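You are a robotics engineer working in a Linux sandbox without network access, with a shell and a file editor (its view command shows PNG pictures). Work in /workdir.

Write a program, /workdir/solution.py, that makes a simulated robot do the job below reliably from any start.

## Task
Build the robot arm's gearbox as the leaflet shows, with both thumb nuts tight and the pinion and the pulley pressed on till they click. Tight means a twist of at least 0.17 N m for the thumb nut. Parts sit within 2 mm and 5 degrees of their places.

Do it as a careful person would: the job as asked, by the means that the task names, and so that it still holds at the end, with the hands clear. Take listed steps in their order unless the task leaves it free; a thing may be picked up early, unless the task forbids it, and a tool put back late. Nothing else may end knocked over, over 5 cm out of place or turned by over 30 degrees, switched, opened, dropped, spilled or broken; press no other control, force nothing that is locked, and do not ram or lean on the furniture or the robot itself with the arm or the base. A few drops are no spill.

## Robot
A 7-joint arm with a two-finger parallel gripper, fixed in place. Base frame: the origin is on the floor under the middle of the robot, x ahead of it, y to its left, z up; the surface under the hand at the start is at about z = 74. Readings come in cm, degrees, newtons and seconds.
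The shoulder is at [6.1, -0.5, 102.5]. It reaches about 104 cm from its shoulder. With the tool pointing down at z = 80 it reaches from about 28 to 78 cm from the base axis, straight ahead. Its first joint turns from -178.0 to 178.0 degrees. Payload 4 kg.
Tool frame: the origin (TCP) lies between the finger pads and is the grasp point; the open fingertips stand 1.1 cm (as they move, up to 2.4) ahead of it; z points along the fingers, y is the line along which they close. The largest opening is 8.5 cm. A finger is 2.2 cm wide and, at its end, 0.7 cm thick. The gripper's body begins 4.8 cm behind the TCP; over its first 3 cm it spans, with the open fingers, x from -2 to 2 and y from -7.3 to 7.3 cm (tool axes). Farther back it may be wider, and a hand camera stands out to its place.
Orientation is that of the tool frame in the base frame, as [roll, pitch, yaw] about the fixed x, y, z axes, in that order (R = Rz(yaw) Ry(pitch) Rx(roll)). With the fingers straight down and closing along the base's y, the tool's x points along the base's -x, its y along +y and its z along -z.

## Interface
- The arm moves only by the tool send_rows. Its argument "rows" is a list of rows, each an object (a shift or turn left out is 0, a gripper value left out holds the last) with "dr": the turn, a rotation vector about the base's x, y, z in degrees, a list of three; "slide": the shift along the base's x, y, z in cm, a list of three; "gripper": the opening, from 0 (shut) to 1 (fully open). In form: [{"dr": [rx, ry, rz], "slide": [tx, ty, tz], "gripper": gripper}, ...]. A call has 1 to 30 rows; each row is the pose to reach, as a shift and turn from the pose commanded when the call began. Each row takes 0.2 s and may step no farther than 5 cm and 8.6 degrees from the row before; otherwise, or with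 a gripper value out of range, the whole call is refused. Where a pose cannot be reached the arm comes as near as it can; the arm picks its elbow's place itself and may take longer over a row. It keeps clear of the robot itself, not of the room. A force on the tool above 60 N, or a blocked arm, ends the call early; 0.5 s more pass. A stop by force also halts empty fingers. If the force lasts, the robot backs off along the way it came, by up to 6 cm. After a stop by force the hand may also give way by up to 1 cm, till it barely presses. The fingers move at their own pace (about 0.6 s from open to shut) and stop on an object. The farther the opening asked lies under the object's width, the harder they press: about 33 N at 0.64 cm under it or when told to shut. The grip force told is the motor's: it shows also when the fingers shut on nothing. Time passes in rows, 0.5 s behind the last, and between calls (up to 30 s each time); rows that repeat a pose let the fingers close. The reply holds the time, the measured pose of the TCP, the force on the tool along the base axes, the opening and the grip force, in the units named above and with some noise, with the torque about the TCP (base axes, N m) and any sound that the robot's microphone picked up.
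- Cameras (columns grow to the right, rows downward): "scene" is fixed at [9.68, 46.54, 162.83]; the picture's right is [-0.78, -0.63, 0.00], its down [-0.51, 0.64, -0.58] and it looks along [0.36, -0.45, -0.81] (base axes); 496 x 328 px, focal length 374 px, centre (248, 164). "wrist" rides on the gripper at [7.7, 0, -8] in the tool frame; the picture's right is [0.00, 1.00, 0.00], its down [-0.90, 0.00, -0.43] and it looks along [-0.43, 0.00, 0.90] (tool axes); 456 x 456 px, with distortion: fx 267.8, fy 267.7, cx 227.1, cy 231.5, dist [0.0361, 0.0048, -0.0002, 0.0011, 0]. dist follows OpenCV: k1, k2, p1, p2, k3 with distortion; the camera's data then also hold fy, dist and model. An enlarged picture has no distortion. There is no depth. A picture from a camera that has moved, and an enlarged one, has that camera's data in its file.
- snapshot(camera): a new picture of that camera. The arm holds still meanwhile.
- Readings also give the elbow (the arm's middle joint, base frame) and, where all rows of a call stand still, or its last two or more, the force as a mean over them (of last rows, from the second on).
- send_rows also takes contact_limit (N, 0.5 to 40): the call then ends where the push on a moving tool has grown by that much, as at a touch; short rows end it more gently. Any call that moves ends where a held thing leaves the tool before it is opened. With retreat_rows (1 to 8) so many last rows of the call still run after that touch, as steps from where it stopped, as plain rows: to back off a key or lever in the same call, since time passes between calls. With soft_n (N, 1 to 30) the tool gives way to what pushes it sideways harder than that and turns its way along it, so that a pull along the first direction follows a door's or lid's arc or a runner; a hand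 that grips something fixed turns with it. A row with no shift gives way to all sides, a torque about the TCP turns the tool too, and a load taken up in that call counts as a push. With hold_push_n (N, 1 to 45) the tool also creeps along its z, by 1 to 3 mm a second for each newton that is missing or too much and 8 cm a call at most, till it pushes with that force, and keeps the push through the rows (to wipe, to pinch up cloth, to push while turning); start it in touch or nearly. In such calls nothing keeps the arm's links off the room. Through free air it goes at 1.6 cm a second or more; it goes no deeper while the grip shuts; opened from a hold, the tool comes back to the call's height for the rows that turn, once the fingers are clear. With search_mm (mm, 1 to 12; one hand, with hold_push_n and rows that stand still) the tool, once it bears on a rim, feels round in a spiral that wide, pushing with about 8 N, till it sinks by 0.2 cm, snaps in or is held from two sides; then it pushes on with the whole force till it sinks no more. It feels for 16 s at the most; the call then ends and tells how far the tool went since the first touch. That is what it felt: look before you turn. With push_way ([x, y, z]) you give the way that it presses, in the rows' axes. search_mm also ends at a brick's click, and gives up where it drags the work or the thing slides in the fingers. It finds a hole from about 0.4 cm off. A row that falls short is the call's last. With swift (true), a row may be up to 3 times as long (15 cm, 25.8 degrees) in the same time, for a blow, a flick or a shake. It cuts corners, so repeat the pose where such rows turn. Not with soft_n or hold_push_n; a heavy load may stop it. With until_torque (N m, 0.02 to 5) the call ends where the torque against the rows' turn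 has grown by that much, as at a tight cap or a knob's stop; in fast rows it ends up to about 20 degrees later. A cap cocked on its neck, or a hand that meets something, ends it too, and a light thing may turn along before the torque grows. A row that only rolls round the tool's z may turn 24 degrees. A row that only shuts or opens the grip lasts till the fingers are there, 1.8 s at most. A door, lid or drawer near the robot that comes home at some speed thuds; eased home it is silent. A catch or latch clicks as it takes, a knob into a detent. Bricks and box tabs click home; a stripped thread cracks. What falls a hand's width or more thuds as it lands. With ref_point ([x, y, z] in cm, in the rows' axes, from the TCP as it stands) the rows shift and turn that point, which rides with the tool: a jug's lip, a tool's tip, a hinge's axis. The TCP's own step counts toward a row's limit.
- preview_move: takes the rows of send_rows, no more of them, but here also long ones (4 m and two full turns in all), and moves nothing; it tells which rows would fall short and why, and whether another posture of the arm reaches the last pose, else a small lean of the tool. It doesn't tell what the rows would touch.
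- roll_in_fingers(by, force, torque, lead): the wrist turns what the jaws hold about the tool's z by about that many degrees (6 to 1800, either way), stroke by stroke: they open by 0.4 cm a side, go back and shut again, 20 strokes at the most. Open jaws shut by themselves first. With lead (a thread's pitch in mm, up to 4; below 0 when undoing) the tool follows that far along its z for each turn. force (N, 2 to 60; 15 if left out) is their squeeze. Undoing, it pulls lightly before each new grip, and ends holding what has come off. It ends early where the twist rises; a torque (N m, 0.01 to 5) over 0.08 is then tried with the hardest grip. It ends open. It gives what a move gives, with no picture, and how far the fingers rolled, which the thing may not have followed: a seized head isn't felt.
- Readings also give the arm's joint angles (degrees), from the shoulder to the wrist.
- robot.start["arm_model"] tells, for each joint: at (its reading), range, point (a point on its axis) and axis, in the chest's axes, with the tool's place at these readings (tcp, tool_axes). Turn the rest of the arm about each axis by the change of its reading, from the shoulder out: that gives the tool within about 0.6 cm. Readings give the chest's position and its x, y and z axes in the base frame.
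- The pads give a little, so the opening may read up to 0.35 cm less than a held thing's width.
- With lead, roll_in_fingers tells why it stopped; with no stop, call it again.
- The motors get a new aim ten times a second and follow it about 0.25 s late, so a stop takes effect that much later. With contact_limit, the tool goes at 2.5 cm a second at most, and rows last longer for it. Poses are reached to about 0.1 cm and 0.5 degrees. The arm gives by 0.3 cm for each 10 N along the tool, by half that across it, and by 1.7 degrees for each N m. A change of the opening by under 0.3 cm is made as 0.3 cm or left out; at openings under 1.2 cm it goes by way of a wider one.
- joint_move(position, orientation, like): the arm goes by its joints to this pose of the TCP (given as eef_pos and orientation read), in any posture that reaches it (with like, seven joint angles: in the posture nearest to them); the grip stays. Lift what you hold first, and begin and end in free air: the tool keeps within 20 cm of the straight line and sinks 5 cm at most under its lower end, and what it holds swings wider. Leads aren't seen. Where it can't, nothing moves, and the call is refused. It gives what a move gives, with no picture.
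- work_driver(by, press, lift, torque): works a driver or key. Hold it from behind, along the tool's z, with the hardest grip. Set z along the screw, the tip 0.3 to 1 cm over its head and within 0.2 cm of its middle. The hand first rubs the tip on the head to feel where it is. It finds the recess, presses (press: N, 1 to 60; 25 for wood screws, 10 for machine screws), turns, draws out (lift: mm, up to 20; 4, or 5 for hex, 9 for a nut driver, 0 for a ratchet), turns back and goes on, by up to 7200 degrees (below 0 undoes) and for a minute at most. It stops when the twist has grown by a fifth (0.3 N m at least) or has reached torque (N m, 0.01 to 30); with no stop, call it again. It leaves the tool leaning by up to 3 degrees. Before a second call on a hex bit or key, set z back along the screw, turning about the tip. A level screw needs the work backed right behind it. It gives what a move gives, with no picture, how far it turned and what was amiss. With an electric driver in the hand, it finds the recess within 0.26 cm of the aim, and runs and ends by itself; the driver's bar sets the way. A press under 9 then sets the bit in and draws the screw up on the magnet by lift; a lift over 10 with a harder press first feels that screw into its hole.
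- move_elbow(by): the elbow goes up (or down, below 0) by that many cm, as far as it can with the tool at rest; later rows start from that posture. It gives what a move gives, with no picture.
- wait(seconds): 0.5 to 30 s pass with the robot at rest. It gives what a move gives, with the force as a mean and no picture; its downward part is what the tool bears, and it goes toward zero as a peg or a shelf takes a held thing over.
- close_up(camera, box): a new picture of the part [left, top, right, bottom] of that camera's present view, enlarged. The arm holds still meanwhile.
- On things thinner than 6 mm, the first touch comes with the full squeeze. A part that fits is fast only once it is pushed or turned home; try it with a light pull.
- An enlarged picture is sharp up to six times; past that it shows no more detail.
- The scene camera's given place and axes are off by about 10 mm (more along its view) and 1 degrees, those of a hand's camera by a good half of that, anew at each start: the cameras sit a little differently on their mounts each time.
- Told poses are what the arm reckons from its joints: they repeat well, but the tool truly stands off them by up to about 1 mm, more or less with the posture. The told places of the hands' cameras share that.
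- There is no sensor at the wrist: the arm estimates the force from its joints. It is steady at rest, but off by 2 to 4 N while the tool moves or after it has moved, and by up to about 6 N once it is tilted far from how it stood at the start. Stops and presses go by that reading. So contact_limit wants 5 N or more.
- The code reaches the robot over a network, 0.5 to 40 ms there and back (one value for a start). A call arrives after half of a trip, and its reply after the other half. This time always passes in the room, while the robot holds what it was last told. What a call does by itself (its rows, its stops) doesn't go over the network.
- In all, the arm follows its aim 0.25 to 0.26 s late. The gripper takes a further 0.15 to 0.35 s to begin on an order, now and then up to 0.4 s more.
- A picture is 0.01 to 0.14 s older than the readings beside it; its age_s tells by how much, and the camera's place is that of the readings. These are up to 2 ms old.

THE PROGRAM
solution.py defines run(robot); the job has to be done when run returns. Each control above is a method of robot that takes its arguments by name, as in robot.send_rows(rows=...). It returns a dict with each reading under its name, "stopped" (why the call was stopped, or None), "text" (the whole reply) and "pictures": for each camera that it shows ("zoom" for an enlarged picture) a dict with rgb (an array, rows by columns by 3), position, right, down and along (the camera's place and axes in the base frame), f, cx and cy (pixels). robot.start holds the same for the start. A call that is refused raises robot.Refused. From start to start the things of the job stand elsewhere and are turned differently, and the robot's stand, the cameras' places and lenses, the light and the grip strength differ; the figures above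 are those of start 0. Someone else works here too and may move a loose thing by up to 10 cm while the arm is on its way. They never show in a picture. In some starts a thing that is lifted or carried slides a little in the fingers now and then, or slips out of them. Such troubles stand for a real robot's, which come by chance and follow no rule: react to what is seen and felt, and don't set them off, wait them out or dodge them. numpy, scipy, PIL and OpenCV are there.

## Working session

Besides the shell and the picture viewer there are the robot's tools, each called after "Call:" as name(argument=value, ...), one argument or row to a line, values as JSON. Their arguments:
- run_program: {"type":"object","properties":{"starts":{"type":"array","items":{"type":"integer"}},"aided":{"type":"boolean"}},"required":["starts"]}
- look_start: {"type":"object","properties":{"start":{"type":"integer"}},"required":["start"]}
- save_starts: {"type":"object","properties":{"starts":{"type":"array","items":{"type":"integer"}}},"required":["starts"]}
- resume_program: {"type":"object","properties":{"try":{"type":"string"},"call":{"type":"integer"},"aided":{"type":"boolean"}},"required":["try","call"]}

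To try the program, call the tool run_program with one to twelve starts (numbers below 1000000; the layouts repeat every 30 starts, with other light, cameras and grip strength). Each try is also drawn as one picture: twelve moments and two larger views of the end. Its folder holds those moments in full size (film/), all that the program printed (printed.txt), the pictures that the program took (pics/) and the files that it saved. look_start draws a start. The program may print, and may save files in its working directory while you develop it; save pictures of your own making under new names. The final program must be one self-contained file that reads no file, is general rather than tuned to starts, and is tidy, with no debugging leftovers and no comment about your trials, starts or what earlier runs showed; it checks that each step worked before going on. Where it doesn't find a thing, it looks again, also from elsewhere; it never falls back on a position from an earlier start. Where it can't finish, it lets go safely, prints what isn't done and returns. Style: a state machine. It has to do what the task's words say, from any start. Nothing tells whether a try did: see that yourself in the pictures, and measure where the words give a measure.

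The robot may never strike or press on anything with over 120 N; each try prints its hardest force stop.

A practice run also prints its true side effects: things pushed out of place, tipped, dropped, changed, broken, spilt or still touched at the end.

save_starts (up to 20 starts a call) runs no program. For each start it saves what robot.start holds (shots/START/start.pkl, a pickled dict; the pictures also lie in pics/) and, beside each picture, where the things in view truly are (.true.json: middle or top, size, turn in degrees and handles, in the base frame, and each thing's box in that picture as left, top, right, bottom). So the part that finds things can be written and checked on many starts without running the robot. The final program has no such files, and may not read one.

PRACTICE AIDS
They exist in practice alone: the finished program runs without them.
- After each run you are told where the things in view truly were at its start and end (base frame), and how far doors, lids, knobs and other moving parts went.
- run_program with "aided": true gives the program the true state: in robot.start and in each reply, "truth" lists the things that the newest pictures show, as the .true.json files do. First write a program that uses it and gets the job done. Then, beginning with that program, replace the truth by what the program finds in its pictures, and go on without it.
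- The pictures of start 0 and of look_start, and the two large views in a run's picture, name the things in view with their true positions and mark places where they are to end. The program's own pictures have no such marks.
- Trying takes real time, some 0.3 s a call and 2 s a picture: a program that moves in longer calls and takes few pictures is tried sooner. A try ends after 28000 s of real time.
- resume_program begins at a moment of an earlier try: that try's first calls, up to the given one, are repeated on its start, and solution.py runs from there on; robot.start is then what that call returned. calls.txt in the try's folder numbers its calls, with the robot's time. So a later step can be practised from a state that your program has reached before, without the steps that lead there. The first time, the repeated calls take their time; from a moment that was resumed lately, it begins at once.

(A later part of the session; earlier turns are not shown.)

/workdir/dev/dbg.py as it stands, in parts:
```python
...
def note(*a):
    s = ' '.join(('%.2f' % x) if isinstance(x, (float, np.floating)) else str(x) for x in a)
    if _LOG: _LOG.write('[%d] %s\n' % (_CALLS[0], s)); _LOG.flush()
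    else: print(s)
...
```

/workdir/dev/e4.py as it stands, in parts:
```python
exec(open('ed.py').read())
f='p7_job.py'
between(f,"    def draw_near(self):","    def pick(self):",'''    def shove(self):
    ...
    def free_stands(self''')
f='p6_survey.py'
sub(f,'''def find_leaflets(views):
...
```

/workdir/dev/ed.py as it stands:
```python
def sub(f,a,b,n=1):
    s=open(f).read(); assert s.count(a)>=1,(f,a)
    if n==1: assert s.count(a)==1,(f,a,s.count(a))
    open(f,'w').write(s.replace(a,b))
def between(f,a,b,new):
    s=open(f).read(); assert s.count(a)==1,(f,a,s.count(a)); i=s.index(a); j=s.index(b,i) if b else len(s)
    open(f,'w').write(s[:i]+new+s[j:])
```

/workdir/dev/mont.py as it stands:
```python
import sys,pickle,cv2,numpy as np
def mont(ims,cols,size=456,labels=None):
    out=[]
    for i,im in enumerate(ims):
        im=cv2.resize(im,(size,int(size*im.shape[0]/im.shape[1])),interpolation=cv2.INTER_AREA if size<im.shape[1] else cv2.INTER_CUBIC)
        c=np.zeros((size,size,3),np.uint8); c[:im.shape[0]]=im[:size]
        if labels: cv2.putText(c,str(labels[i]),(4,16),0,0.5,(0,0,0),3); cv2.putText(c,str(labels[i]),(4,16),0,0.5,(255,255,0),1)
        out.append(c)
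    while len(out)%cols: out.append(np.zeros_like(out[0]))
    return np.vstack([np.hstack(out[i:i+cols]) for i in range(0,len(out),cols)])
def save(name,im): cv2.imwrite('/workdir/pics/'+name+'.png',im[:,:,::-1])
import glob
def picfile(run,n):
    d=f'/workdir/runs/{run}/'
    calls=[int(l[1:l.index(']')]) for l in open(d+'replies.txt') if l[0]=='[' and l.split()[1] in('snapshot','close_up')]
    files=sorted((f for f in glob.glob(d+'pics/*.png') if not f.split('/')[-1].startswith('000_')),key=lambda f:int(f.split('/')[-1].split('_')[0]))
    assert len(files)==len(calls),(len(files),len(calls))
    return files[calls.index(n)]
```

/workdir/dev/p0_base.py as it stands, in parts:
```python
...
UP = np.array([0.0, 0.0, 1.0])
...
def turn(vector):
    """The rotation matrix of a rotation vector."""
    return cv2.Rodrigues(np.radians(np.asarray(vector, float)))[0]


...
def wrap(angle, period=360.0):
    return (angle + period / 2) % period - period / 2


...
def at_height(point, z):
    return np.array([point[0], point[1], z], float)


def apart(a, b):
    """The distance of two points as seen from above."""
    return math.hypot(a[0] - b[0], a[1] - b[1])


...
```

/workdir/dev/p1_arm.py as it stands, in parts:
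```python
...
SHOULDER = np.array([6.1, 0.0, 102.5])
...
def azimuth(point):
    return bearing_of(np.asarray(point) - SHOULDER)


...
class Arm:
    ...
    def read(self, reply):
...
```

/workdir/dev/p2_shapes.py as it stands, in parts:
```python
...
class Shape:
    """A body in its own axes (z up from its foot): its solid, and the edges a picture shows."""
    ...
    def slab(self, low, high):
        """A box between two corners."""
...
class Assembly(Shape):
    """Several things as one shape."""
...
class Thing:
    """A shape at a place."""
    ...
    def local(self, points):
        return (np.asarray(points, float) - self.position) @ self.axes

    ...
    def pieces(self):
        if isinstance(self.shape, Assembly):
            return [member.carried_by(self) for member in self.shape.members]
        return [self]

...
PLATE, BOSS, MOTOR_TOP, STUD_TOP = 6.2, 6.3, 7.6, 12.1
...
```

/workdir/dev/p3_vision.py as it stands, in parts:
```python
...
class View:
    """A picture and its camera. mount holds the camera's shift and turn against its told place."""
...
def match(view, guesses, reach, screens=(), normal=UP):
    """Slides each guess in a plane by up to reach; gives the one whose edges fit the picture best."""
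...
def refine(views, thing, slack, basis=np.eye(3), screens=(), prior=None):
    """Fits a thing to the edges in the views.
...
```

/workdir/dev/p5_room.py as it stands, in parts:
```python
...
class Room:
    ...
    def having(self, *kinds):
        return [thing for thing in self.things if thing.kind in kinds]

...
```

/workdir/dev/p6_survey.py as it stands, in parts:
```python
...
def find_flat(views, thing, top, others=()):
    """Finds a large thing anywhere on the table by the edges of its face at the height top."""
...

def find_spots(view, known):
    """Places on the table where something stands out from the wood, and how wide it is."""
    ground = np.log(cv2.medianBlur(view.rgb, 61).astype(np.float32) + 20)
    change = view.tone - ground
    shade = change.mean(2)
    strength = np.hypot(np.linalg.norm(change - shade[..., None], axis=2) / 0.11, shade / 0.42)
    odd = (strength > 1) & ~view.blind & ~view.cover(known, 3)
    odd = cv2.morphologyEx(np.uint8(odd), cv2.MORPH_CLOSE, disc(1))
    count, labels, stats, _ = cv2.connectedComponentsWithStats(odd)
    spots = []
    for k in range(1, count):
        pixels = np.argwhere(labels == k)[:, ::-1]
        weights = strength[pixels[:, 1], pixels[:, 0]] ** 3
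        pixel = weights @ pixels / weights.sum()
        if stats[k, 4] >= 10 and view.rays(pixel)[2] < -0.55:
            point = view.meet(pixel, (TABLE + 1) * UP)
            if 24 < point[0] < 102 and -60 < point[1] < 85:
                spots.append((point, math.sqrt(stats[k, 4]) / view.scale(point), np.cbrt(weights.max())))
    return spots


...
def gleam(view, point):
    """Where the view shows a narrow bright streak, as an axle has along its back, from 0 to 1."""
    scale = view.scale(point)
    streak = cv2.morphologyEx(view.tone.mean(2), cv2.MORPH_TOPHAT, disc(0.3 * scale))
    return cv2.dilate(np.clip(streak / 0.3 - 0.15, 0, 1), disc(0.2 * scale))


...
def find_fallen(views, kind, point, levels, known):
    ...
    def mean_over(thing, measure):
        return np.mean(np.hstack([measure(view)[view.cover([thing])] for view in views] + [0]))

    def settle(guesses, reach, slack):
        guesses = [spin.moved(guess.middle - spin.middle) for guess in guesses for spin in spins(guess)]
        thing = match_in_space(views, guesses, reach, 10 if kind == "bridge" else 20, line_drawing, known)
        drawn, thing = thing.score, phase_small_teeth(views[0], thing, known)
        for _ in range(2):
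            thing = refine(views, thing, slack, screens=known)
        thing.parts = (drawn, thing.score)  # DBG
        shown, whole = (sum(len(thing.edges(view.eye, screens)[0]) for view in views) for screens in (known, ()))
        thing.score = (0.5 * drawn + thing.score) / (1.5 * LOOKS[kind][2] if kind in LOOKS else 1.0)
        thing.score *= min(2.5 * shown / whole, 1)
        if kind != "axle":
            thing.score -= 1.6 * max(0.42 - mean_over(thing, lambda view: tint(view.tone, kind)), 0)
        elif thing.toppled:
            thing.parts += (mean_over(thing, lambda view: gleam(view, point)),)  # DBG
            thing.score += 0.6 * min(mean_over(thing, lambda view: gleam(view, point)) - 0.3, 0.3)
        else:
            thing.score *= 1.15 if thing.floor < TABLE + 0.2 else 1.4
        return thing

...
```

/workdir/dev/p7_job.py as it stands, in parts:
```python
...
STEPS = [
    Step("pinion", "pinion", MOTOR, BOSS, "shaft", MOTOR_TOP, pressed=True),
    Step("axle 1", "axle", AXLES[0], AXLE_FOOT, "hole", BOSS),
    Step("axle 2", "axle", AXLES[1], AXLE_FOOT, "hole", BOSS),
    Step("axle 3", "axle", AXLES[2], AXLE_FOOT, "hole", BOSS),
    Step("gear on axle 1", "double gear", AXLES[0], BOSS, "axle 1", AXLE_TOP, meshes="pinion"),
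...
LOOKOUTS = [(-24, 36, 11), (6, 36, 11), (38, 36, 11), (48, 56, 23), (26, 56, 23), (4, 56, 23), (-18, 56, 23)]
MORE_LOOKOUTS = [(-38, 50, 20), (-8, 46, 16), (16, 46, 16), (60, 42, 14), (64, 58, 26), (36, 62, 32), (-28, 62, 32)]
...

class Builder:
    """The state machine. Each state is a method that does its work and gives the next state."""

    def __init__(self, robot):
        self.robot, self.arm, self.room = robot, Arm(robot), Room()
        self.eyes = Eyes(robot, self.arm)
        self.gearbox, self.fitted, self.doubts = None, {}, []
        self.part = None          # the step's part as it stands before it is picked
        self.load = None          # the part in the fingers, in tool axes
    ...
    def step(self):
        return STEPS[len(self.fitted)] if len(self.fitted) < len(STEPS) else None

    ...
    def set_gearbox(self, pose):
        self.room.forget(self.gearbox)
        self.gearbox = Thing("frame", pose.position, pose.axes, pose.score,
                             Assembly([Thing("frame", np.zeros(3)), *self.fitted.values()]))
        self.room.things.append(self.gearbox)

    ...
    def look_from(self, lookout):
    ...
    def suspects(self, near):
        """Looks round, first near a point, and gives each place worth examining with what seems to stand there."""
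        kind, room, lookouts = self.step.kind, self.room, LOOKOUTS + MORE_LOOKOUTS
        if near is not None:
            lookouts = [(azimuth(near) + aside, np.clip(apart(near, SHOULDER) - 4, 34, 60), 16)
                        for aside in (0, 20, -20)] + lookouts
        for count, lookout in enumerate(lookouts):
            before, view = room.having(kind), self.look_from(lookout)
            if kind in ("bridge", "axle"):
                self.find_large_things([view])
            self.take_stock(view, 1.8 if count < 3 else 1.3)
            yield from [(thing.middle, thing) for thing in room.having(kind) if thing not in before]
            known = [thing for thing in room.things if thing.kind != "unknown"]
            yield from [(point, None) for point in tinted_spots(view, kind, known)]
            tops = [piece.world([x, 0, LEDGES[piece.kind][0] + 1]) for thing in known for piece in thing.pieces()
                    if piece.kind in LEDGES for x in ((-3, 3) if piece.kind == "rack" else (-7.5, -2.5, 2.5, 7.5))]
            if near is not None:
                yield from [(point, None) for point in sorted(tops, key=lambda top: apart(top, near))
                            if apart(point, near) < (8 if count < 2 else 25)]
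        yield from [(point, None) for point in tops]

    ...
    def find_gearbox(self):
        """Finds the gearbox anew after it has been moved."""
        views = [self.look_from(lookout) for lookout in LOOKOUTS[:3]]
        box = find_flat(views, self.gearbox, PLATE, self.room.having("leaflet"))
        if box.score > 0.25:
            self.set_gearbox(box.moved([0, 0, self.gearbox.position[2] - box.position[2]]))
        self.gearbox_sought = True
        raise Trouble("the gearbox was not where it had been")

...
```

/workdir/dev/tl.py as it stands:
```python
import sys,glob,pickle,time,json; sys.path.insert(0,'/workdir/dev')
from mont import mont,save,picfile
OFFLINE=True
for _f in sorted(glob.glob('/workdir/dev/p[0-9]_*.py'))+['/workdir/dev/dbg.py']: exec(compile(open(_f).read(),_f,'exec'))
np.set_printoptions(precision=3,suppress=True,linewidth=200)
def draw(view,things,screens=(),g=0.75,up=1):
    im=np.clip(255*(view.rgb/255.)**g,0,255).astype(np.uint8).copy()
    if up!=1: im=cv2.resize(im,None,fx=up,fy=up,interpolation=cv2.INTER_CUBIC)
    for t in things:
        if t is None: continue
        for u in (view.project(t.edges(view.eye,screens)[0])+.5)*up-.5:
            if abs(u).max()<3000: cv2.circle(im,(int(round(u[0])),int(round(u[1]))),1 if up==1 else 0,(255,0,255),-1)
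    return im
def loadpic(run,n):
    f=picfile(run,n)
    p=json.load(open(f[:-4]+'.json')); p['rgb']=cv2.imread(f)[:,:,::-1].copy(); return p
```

```bash
cd /workdir/dev; cat > /tmp/e.py <<'E'
exec(open('ed.py').read())
f='p6_survey.py'
sub(f,'''            thing.parts += (mean_over(thing, lambda view: gleam(view, point)),)  # DBG
''','')
sub(f,'''        thing.parts = (drawn, thing.score)  # DBG
''','')
sub(f,'''def find_spots(view, known):''','''def find_moved(views, gearbox, others):
    """Finds the gearbox anywhere on the table, by the outline of its uppermost plate."""
    bridged = any(piece.kind == "bridge" for piece in gearbox.pieces())
    side, top = (2.4, PLATE + 4.7) if bridged else (3.2, PLATE)
    deck = Thing("deck", np.zeros(3), shape=Shape().slab((-10.4, -side, top - 1), (10.4, side, top)))
    deck, fits = find_flat(views, deck, top, others), []
    for flip in (0, 180):
        box = Thing("frame", at_height(deck.position, gearbox.position[2]), turn(UP * (deck.yaw + flip)),
                    shape=gearbox.shape)
        fits += [refine(views, match(view, [box], 1.5), (1, 1, 0, 0, 0, 3)) for view in views]
    note("moved", [round(float(box.score), 2) for box in fits])  # DBG
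    return max(fits, key=lambda box: box.score)


def find_spots(view, known):''')
f='p7_job.py'
between(f,'''        views = [self.look_from(lookout) for lookout in LOOKOUTS[:3]]
''','''        self.gearbox_sought = True''','''        views = [self.look_from(lookout) for lookout in lookouts_near(self.gearbox.position)]
        box = find_moved(views, self.gearbox, self.room.having("leaflet", "bridge"))
        if box.score > 0.25:
            self.set_gearbox(box)
''')
sub(f,'''        kind, room, lookouts = self.step.kind, self.room, LOOKOUTS + MORE_LOOKOUTS
        if near is not None:
            lookouts = [(azimuth(near) + aside, np.clip(apart(near, SHOULDER) - 4, 34, 60), 16)
                        for aside in (0, 20, -20)] + lookouts
        for count, lookout in enumerate(lookouts):
''','''        kind, room = self.step.kind, self.room
        for count, lookout in enumerate(([] if near is None else lookouts_near(near)) + LOOKOUTS + MORE_LOOKOUTS):
''')
sub(f,'''class Builder:''','''def lookouts_near(point):
    return [(azimuth(point) + aside, np.clip(apart(point, SHOULDER) - 4, 34, 60), 16) for aside in (0, 20, -20)]


class Builder:''')
E
python /tmp/e.py; cat mont.py | grep -A12 'def picfile'; cat > t12.py <<'E'
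exec(open('/workdir/dev/tl.py').read())
import re
for run in ['028_start32','028_start37','028_start44']:
    log=open(f'/workdir/runs/{run}/log.txt').read()
    m=re.findall(r'mount \[(.*?)\] \[(.*?)\] (\S+)',log)[-1]
    mount=np.array(m[0].split(),float); pos=np.array(m[1].split(),float); yaw=float(m[2])
    for n,count in zip([int(x) for x in re.findall(r'\[(\d+)\] GEARBOX',log)],(0,10,15)):
        calls=[int(x) for x in re.findall(r'\[(\d+)\] snapshot',open(f'/workdir/runs/{run}/replies.txt').read())]
        try: views=[View(loadpic(run,k),mount) for k in [c for c in calls if c<=n][-3:]]
        except Exception as e: print('no pic',run,n,e); continue
        for v in views: v.blind[330:]=True
        box=Thing('frame',pos,turn(UP*yaw),shape=Assembly([Thing('frame',np.zeros(3))]+[Thing(s.kind,[s.x,0,s.seat]) for s in STEPS[:count]]))
        t0=time.time(); b=find_moved(views,box,[])
        print(run,n,count,box.local(b.position),round(wrap(b.yaw-yaw),1),round(b.score,2),round(time.time()-t0))
E
timeout 500 python t12.py
```

```text
def picfile(run,n):
    d=f'/workdir/runs/{run}/'
    calls=[int(l[1:l.index(']')]) for l in open(d+'replies.txt') if l[0]=='[' and l.split()[1] in('snapshot','close_up')]
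    files=sorted((f for f in glob.glob(d+'pics/*.png') if not f.split('/')[-1].startswith('000_')),key=lambda f:int(f.split('/')[-1].split('_')[0]))
    assert len(files)==len(calls),(len(files),len(calls))
    return files[calls.index(n)]
deck template 0.67 0.19
moved [0.57, 0.57, 0.57, 0.39, 0.4, 0.4]
028_start32 70 0 [ 0.002 -0.05   0.   ] 0.1 0.57 3
deck template 0.62 0.19
moved [0.33, 0.33, 0.33, 0.24, 0.24, 0.15]
028_start32 353 10 [ 0.004 -0.067 -0.   ] 0.1 0.33 7
deck template 0.65 0.21
moved [0.46, 0.46, 0.46, 0.28, 0.28, 0.28]
028_start32 489 15 [ 0.033 -0.059  0.   ] 0.2 0.46 13
deck template 0.73 0.15
moved [0.57, 0.57, 0.57, 0.37, 0.37, 0.36]
028_start37 77 0 [-0.066  0.021 -0.   ] 0.0 0.57 3
deck template 0.72 0.15
moved [0.37, 0.37, 0.37, 0.25, 0.26, 0.26]
028_start37 429 10 [-0.051 -0.014 -0.   ] 0.0 0.37 7
deck template 0.84 0.13
moved [0.35, 0.35, 0.35, 0.56, 0.56, 0.56]
028_start37 567 15 [-0.005  0.058 -0.   ] 0.1 0.56 12
deck template 0.68 0.18
moved [0.6, 0.6, 0.6, 0.41, 0.41, 0.41]
028_start44 73 0 [ 0.027 -0.074 -0.   ] 0.1 0.6 3
deck template 0.69 0.19
moved [0.36, 0.36, 0.36, 0.28, 0.28, 0.25]
028_start44 721 10 [ 0.034 -0.041 -0.   ] 0.0 0.36 7
deck template 0.74 0.20
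moved [0.61, 0.61, 0.61, 0.4, 0.4, 0.4]
028_start44 858 15 [-0.002 -0.047 -0.   ] 0.2 0.61 12
```

```bash
cd /workdir/dev && cat build.sh && ./build.sh && wc -l ../solution.py && python -m py_compile ../solution.py && ls ../runs | tail -20; grep -n "sabot" ../solution.py | head
```

```text
#!/bin/bash
# build.sh [extra.py] : debug build;  build.sh final : tidy build
cd /workdir/dev
if [ "$1" = final ]; then cat p[0-9]_*.py | grep -v '# DBG' > ../solution.py
else cat p[0-9]_*.py dbg.py $@ > ../solution.py; fi
python -m py_compile ../solution.py && wc -l ../solution.py
2189 ../solution.py
2189 ../solution.py
027_start39
027_start40
027_start41
027_start42
027_start43
027_start44
027_start45
027_start46
027_start47
027_start49
028_start32
028_start37
028_start39
028_start44
029_start60
029_start63
029_start65
029_start66
029_start68
029_start70
```

Call:
run_program(
  starts=[39,44,35,36,38,48,61,62],
  aided=true,
)

```text
start 39: the program ran to its end; ended at 1028 s after 454 calls; force stops 0; side effects: none; picture: runs/030_start39/film.png
truly, at the start (base frame, cm): gearbox frame middle [52.5, 13.0, 80.0], turned -90.0 degrees; steel axle middle [49.2, -6.2, 77.3], turned -94.0 degrees; steel axle middle [48.9, -10.6, 77.3], turned -94.0 degrees; steel axle middle [48.6, -15.0, 77.3], turned -94.0 degrees; double gear middle [51.3, 32.5, 75.1], turned 86.0 degrees; double gear middle [39.3, 11.2, 75.1], turned 119.0 degrees; output gear middle [63.4, 46.2, 76.0], turned -144.0 degrees; short spacer middle [37.3, -9.5, 74.6], turned 145.0 degrees; short spacer middle [44.7, 4.8, 74.6], turned 74.0 degrees; long spacer middle [60.6, -0.2, 75.2], turned 166.0 degrees; pillar middle [66.1, -1.1, 75.8], turned 20.0 degrees; pillar middle [73.4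, 6.8, 75.8], turned -1.0 degrees; gearbox bridge middle [64.2, 14.5, 74.5], turned -92.0 degrees; ball bearing middle [66.5, 39.0, 74.5], turned -4.0 degrees; motor pinion middle [47.8, 41.3, 74.7], turned -39.0 degrees; thumb nut middle [77.9, -11.8, 74.7], turned 168.0 degrees
truly, at the end (base frame, cm): gearbox frame middle [52.4, 12.9, 80.0], turned -89.0 degrees; steel axle middle [52.4, 15.1, 81.9], turned 46.0 degrees; steel axle middle [52.4, 11.7, 81.9], turned 45.0 degrees; double gear middle [52.5, 11.7, 82.6], turned 122.0 degrees; double gear middle [52.4, 15.1, 81.4], turned -163.0 degrees; output gear middle [52.4, 8.3, 84.7], turned -103.0 degrees; pillar middle [52.3, 22.1, 82.0], turned 109.0 degrees; gearbox bridge middle [52.4, 12.9, 84.4], turned -89.0 degrees; ball bearing middle [52.5, 8.4, 84.9], turned 56.0 degrees; thumb nut middle [52.5, 3.7, 85.6], turned -90.0 degrees; thumb nut middle [52.3, 22.1, 85.6], turned 54.0 degrees; belt pulley middle [52.4, 8.3, 86.3], turned -28.0 degrees; axle rack middle [48.9, -10.6, 74.9], turned -94.0 degrees
spacer on axle 1: the short spacer is not where it was
The gearbox is built.

start 44: the program ran to its end; ended at 1026 s after 440 calls; force stops 0; side effects: none; picture: runs/030_start44/film.png
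truly, at the start (base frame, cm): gearbox frame middle [47.7, 15.2, 80.0], turned 126.0 degrees; steel axle middle [63.0, 3.1, 77.3], turned -91.0 degrees; steel axle middle [62.9, -1.3, 77.3], turned -91.0 degrees; steel axle middle [62.9, -5.7, 77.3], turned -91.0 degrees; double gear middle [67.1, 54.5, 75.1], turned -107.0 degrees; double gear middle [59.4, 48.1, 75.1], turned -175.0 degrees; output gear middle [38.5, 33.3, 76.0], turned 157.0 degrees; short spacer middle [59.9, 15.2, 74.6], turned -20.0 degrees; short spacer middle [72.5, -5.2, 74.6], turned -18.0 degrees; long spacer middle [36.8, -4.6, 75.2], turned 76.0 degrees; pillar middle [43.6, -2.5, 75.8], turned 46.0 degrees; pillar middle [69.5, 2.4, 75.8], turned -154.0 degrees; gearbox bridge middle [65.7, 19.6, 74.5], turned -90.0 degrees; ball bearing middle [67.0, 36.2, 74.5], turned 151.0 degrees; motor pinion middle [60.1, 29.7, 74.7], turned 157.0 degrees; thumb nut middle [70.7, -8.9, 74.7], turned -92.0 degrees
truly, at the end (base frame, cm): gearbox frame middle [47.7, 15.1, 80.0], turned 126.0 degrees; steel axle middle [49.0, 13.4, 81.9], turned 164.0 degrees; steel axle middle [47.0, 16.1, 81.9], turned -94.0 degrees; double gear middle [47.0, 16.1, 82.6], turned 168.0 degrees; double gear middle [49.0, 13.4, 81.4], turned 95.0 degrees; output gear middle [45.0, 18.9, 84.7], turned 48.0 degrees; gearbox bridge middle [47.7, 15.2, 84.4], turned 126.0 degrees; ball bearing middle [45.0, 18.9, 84.9], turned 67.0 degrees; motor pinion middle [51.0, 10.6, 81.0], turned 90.0 degrees; thumb nut middle [42.3, 22.6, 85.6], turned -152.0 degrees; thumb nut middle [53.1, 7.7, 85.6], turned 72.0 degrees; belt pulley middle [45.0, 18.9, 86.3], turned 82.0 degrees; axle rack middle [62.9, -1.3, 74.9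], turned -91.0 degrees
The gearbox is built.

start 35: the program ran to its end; ended at 1027 s after 455 calls; force stops 0; side effects: none; picture: runs/030_start35/film.png
truly, at the start (base frame, cm): gearbox frame middle [48.0, 20.6, 80.0], turned 159.0 degrees; steel axle middle [54.2, 1.2, 77.3], turned -83.0 degrees; steel axle middle [54.7, -3.2, 77.3], turned -83.0 degrees; steel axle middle [55.2, -7.6, 77.3], turned -83.0 degrees; double gear middle [41.4, 34.4, 75.1], turned 20.0 degrees; double gear middle [63.3, 41.2, 75.1], turned -81.0 degrees; output gear middle [42.7, 57.0, 76.0], turned 149.0 degrees; short spacer middle [62.6, -19.8, 74.6], turned -86.0 degrees; long spacer middle [45.6, -8.2, 75.2], turned 22.0 degrees; pillar middle [69.3, 33.6, 75.8], turned -178.0 degrees; pillar middle [70.0, 1.4, 75.8], turned -172.0 degrees; gearbox bridge middle [71.9, 15.0, 74.5], turned -92.0 degrees; ball bearing middle [60.0, 55.9, 74.5], turned 36.0 degrees; motor pinion middle [53.6, 37.1, 74.7], turned -64.0 degrees; thumb nut middle [64.9, 5.2, 74.7], turned 91.0 degrees; thumb nut middle [53.7, 8.8, 74.7], turned 59.0 degrees
truly, at the end (base frame, cm): gearbox frame middle [47.9, 20.5, 80.0], turned 159.0 degrees; steel axle middle [50.0, 19.7, 81.9], turned -60.0 degrees; steel axle middle [46.8, 20.9, 81.9], turned -58.0 degrees; double gear middle [50.0, 19.7, 81.4], turned -51.0 degrees; double gear middle [46.8, 20.9, 82.6], turned -130.0 degrees; output gear middle [43.7, 22.1, 84.7], turned 70.0 degrees; pillar middle [39.3, 23.7, 82.0], turned 108.0 degrees; gearbox bridge middle [48.0, 20.5, 84.4], turned 159.0 degrees; ball bearing middle [43.7, 22.1, 84.9], turned -30.0 degrees; thumb nut middle [39.3, 23.7, 85.6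], turned 51.0 degrees; thumb nut middle [56.5, 17.2, 85.6], turned 107.0 degrees; belt pulley middle [43.7, 22.1, 86.3], turned -99.0 degrees; axle rack middle [54.7, -3.2, 74.9], turned -83.0 degrees
truly, parts that move: motor shaft turns from 0 (shut) to 360 (open) degrees: 0 at the start, -0.1 to 0 on the way, -0.1 at the end
spacer on axle 1: the short spacer is not where it was
The gearbox is built.

start 36: the program ran to its end; ended at 1028 s after 440 calls; force stops 0; side effects: none; picture: runs/030_start36/film.png
truly, at the start (base frame, cm): gearbox frame middle [45.9, 18.4, 80.0], turned -89.0 degrees; steel axle middle [56.4, 7.5, 77.3], turned -72.0 degrees; steel axle middle [57.7, 3.3, 77.3], turned -72.0 degrees; steel axle middle [59.1, -0.8, 77.3], turned -72.0 degrees; double gear middle [44.1, 38.2, 75.1], turned -172.0 degrees; double gear middle [58.6, 27.8, 75.1], turned -16.0 degrees; output gear middle [50.7, 48.3, 76.0], turned 150.0 degrees; short spacer middle [53.3, 16.4, 74.6], turned 124.0 degrees; short spacer middle [58.5, 21.3, 74.6], turned 82.0 degrees; long spacer middle [60.9, -8.5, 75.2], turned -110.0 degrees; pillar middle [68.9, 3.9, 75.8], turned 64.0 degrees; pillar middle [64.5, -16.7, 75.8], turned -50.0 degrees; gearbox bridge middle [66.0, 18.0, 74.5], turned -90.0 degrees; ball bearing middle [72.9, 15.1, 74.5], turned -70.0 degrees; motor pinion middle [73.7, 31.5, 74.7], turned -78.0 degrees; thumb nut middle [66.1, 35.6, 74.7], turned 16.0 degrees
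truly, at the end (base frame, cm): gearbox frame middle [45.9, 18.4, 80.0], turned -89.0 degrees; steel axle middle [45.9, 20.5, 81.9], turned 50.0 degrees; steel axle middle [46.0, 17.2, 81.9], turned 51.0 degrees; double gear middle [46.0, 17.2, 82.6], turned -130.0 degrees; double gear middle [45.9, 20.5, 81.4], turned 48.0 degrees; output gear middle [46.0, 13.8, 84.7], turned -162.0 degrees; pillar middle [45.8, 27.6, 82.0], turned 155.0 degrees; gearbox bridge middle [45.9, 18.4, 84.4], turned -89.0 degrees; ball bearing middle [46.1, 13.8, 84.9], turned -149.0 degrees; thumb nut middle [46.1, 9.2, 85.6], turned 68.0 degrees; thumb nut middle [45.7, 27.5, 85.6], turned 160.0 degrees; belt pulley middle [46.1, 13.8, 86.3], turned -35.0 degrees; axle rack middle [57.7, 3.3, 74.9], turned -72.0 degrees
The gearbox is built.

start 38: the program ran to its end; ended at 1024 s after 444 calls; force stops 0; side effects: none; picture: runs/030_start38/film.png
truly, at the start (base frame, cm): gearbox frame middle [48.4, 35.3, 80.0], turned 176.0 degrees; steel axle middle [54.7, -10.6, 77.3], turned -78.0 degrees; steel axle middle [55.6, -14.9, 77.3], turned -78.0 degrees; steel axle middle [56.5, -19.3, 77.3], turned -78.0 degrees; double gear middle [51.7, 13.2, 75.1], turned 157.0 degrees; double gear middle [34.5, 20.3, 75.1], turned -83.0 degrees; output gear middle [51.1, 3.4, 76.0], turned -75.0 degrees; short spacer middle [46.1, -7.8, 74.6], turned 144.0 degrees; short spacer middle [70.5, -12.7, 74.6], turned -2.0 degrees; long spacer middle [65.4, -19.3, 75.2], turned 134.0 degrees; pillar middle [49.5, -25.7, 75.8], turned -123.0 degrees; pillar middle [72.7, 1.4, 75.8], turned 99.0 degrees; gearbox bridge middle [62.3, 13.5, 74.5], turned -95.0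 degrees; ball bearing middle [35.8, 5.7, 74.5], turned 112.0 degrees; motor pinion middle [71.6, 21.0, 74.7], turned 140.0 degrees; thumb nut middle [66.4, -7.9, 74.7], turned -15.0 degrees
truly, at the end (base frame, cm): gearbox frame middle [48.3, 35.3, 80.0], turned 176.0 degrees; steel axle middle [50.5, 35.1, 81.9], turned -53.0 degrees; steel axle middle [47.2, 35.3, 81.9], turned -52.0 degrees; double gear middle [47.2, 35.3, 82.6], turned 144.0 degrees; double gear middle [50.6, 35.1, 81.4], turned -108.0 degrees; output gear middle [43.8, 35.5, 84.7], turned -80.0 degrees; pillar middle [39.2, 35.8, 82.0], turned -96.0 degrees; gearbox bridge middle [48.3, 35.2, 84.4], turned 176.0 degrees; ball bearing middle [43.8, 35.6, 84.9], turned 88.0 degrees; thumb nut middle [39.2, 35.9, 85.6], turned -18.0 degrees; thumb nut middle [57.5, 34.7, 85.6], turned -1.0 degrees; belt pulley middle [43.8, 35.6, 86.3], turned -83.0 degrees
bearing: the bearing is not where it was
The gearbox is built.

start 48: the program ran to its end; ended at 1228 s after 554 calls; force stops 0; side effects: none; picture: runs/030_start48/film.png
truly, at the start (base frame, cm): gearbox frame middle [57.5, 23.0, 80.0], turned -90.0 degrees; steel axle middle [66.8, 7.8, 77.3], turned -100.0 degrees; steel axle middle [66.1, 3.5, 77.3], turned -100.0 degrees; steel axle middle [65.3, -0.9, 77.3], turned -100.0 degrees; double gear middle [45.3, 27.5, 75.1], turned 61.0 degrees; double gear middle [54.2, 45.9, 75.1], turned 30.0 degrees; output gear middle [75.0, 15.5, 76.0], turned -108.0 degrees; short spacer middle [77.9, 30.7, 74.6], turned -88.0 degrees; short spacer middle [48.0, 17.9, 74.6], turned -137.0 degrees; long spacer middle [47.4, 12.3, 75.2], turned -106.0 degrees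; pillar middle [57.1, -12.3, 75.8], turned -1.0 degrees; pillar middle [59.2, -6.8, 75.8], turned 83.0 degrees; gearbox bridge middle [66.7, 24.8, 74.5], turned -96.0 degrees; ball bearing middle [64.9, 51.2, 74.5], turned -66.0 degrees; motor pinion middle [65.2, 43.9, 74.7], turned -31.0 degrees; thumb nut middle [52.6, 6.0, 74.7], turned 127.0 degrees
truly, at the end (base frame, cm): gearbox frame middle [57.5, 22.9, 80.0], turned -90.0 degrees; steel axle middle [57.5, 21.8, 81.9], turned -51.0 degrees; double gear middle [57.5, 25.2, 81.4], turned 120.0 degrees; double gear middle [57.5, 21.8, 82.7], turned 92.0 degrees; output gear middle [57.4, 18.4, 84.7], turned -77.0 degrees; pillar middle [57.5, 32.2, 82.0], turned -178.0 degrees; gearbox bridge middle [57.5, 23.0, 84.4], turned -90.0 degrees; ball bearing middle [57.4, 18.4, 84.9], turned -86.0 degrees; thumb nut middle [57.5, 32.1, 85.6], turned -79.0 degrees; thumb nut middle [57.4, 13.7, 85.6], turned -18.0 degrees; belt pulley middle [57.4, 18.4, 86.3], turned -134.0 degrees; axle rack middle [66.1, 3.5, 74.9], turned -100.0 degrees
bridge: the fingers could not get round the bridge
bearing: stopped in row 9: the held thing left the tool; the commanded pose is now the measured one
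bearing: the fingers missed the bearing
bearing: stopped in row 2: the held thing left the tool; the commanded pose is now the measured one
The gearbox is built.

start 61: the program ran to its end; ended at 1054 s after 463 calls; force stops 0; side effects: none; picture: runs/030_start61/film.png
truly, at the start (base frame, cm): gearbox frame middle [52.5, -2.0, 80.0], turned -90.0 degrees; steel axle middle [53.8, -19.6, 77.3], turned -66.0 degrees; steel axle middle [55.7, -23.6, 77.3], turned -66.0 degrees; steel axle middle [57.5, -27.6, 77.3], turned -66.0 degrees; double gear middle [78.4, 30.4, 75.1], turned 153.0 degrees; double gear middle [66.3, 21.9, 75.1], turned 78.0 degrees; output gear middle [64.0, 11.2, 76.0], turned 1.0 degrees; short spacer middle [38.3, 3.7, 74.6], turned -10.0 degrees; short spacer middle [38.0, -35.6, 74.6], turned 131.0 degrees; long spacer middle [35.1, -21.4, 75.2], turned 65.0 degrees; pillar middle [66.3, -28.8, 75.8], turned 47.0 degrees; pillar middle [56.2, -38.2, 75.8], turned 94.0 degrees; gearbox bridge middle [68.7, -3.5, 74.5], turned -66.0 degrees; ball bearing middle [74.9, 22.8, 74.5], turned 7.0 degrees; motor pinion middle [38.1, -2.4, 74.7], turned 22.0 degrees; thumb nut middle [62.8, -36.3, 74.7], turned -165.0 degrees
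truly, at the end (base frame, cm): gearbox frame middle [52.5, -2.1, 80.0], turned -90.0 degrees; steel axle middle [52.5, 0.1, 81.9], turned 44.0 degrees; steel axle middle [52.5, -3.3, 81.9], turned -125.0 degrees; double gear middle [52.5, -3.3, 82.7], turned 59.0 degrees; double gear middle [52.5, 0.1, 81.4], turned 165.0 degrees; output gear middle [52.5, -6.7, 84.7], turned -92.0 degrees; pillar middle [52.5, -11.3, 82.0], turned 45.0 degrees; gearbox bridge middle [52.5, -2.1, 84.4], turned -90.0 degrees; ball bearing middle [52.5, -6.7, 84.9], turned 146.0 degrees; thumb nut middle [52.5, -11.3, 85.6], turned 121.0 degrees; thumb nut middle [52.5, 7.1, 85.6], turned -112.0 degrees; belt pulley middle [52.5, -6.7, 86.3], turned 53.0 degrees; axle rack middle [55.7, -23.6, 74.9], turned -66.0 degrees
pulley: stopped in row 8: the held thing left the tool; the commanded pose is now the measured one
The gearbox is built.

start 62: the program ran to its end; ended at 1059 s after 469 calls; force stops 0; side effects: none; picture: runs/030_start62/film.png
truly, at the start (base frame, cm): gearbox frame middle [43.4, 35.0, 80.0], turned 172.0 degrees; steel axle middle [48.4, 15.4, 77.3], turned -79.0 degrees; steel axle middle [49.3, 11.1, 77.3], turned -79.0 degrees; steel axle middle [50.2, 6.8, 77.3], turned -79.0 degrees; double gear middle [73.1, 38.5, 75.1], turned 7.0 degrees; double gear middle [51.9, 54.3, 75.1], turned -137.0 degrees; output gear middle [45.9, 24.1, 76.0], turned 59.0 degrees; short spacer middle [37.0, 25.0, 74.6], turned 87.0 degrees; short spacer middle [72.3, 10.4, 74.6], turned 114.0 degrees; long spacer middle [30.7, 11.3, 75.2], turned 55.0 degrees; pillar middle [63.3, 20.7, 75.8], turned -13.0 degrees; pillar middle [59.6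, 27.6, 75.8], turned 85.0 degrees; gearbox bridge middle [65.3, 35.8, 74.5], turned -89.0 degrees; ball bearing middle [41.2, 49.7, 74.5], turned -25.0 degrees; motor pinion middle [55.8, 63.3, 74.7], turned 25.0 degrees; thumb nut middle [63.3, 4.8, 74.7], turned -57.0 degrees
truly, at the end (base frame, cm): gearbox frame middle [43.4, 35.0, 80.0], turned 173.0 degrees; steel axle middle [45.5, 34.7, 81.9], turned -149.0 degrees; steel axle middle [42.2, 35.1, 81.9], turned -146.0 degrees; double gear middle [42.2, 35.1, 82.6], turned -9.0 degrees; double gear middle [45.5, 34.7, 81.4], turned 174.0 degrees; output gear middle [38.8, 35.5, 84.7], turned 23.0 degrees; gearbox bridge middle [43.4, 35.0, 84.4], turned 173.0 degrees; ball bearing middle [38.8, 35.6, 84.9], turned -91.0 degrees; thumb nut middle [34.2, 36.1, 85.6], turned -84.0 degrees; thumb nut middle [52.5, 33.8, 85.6], turned 35.0 degrees; belt pulley middle [38.8, 35.5, 86.3], turned -83.0 degrees; axle rack middle [49.3, 11.1, 74.9], turned -78.0 degrees
The gearbox is built.
```

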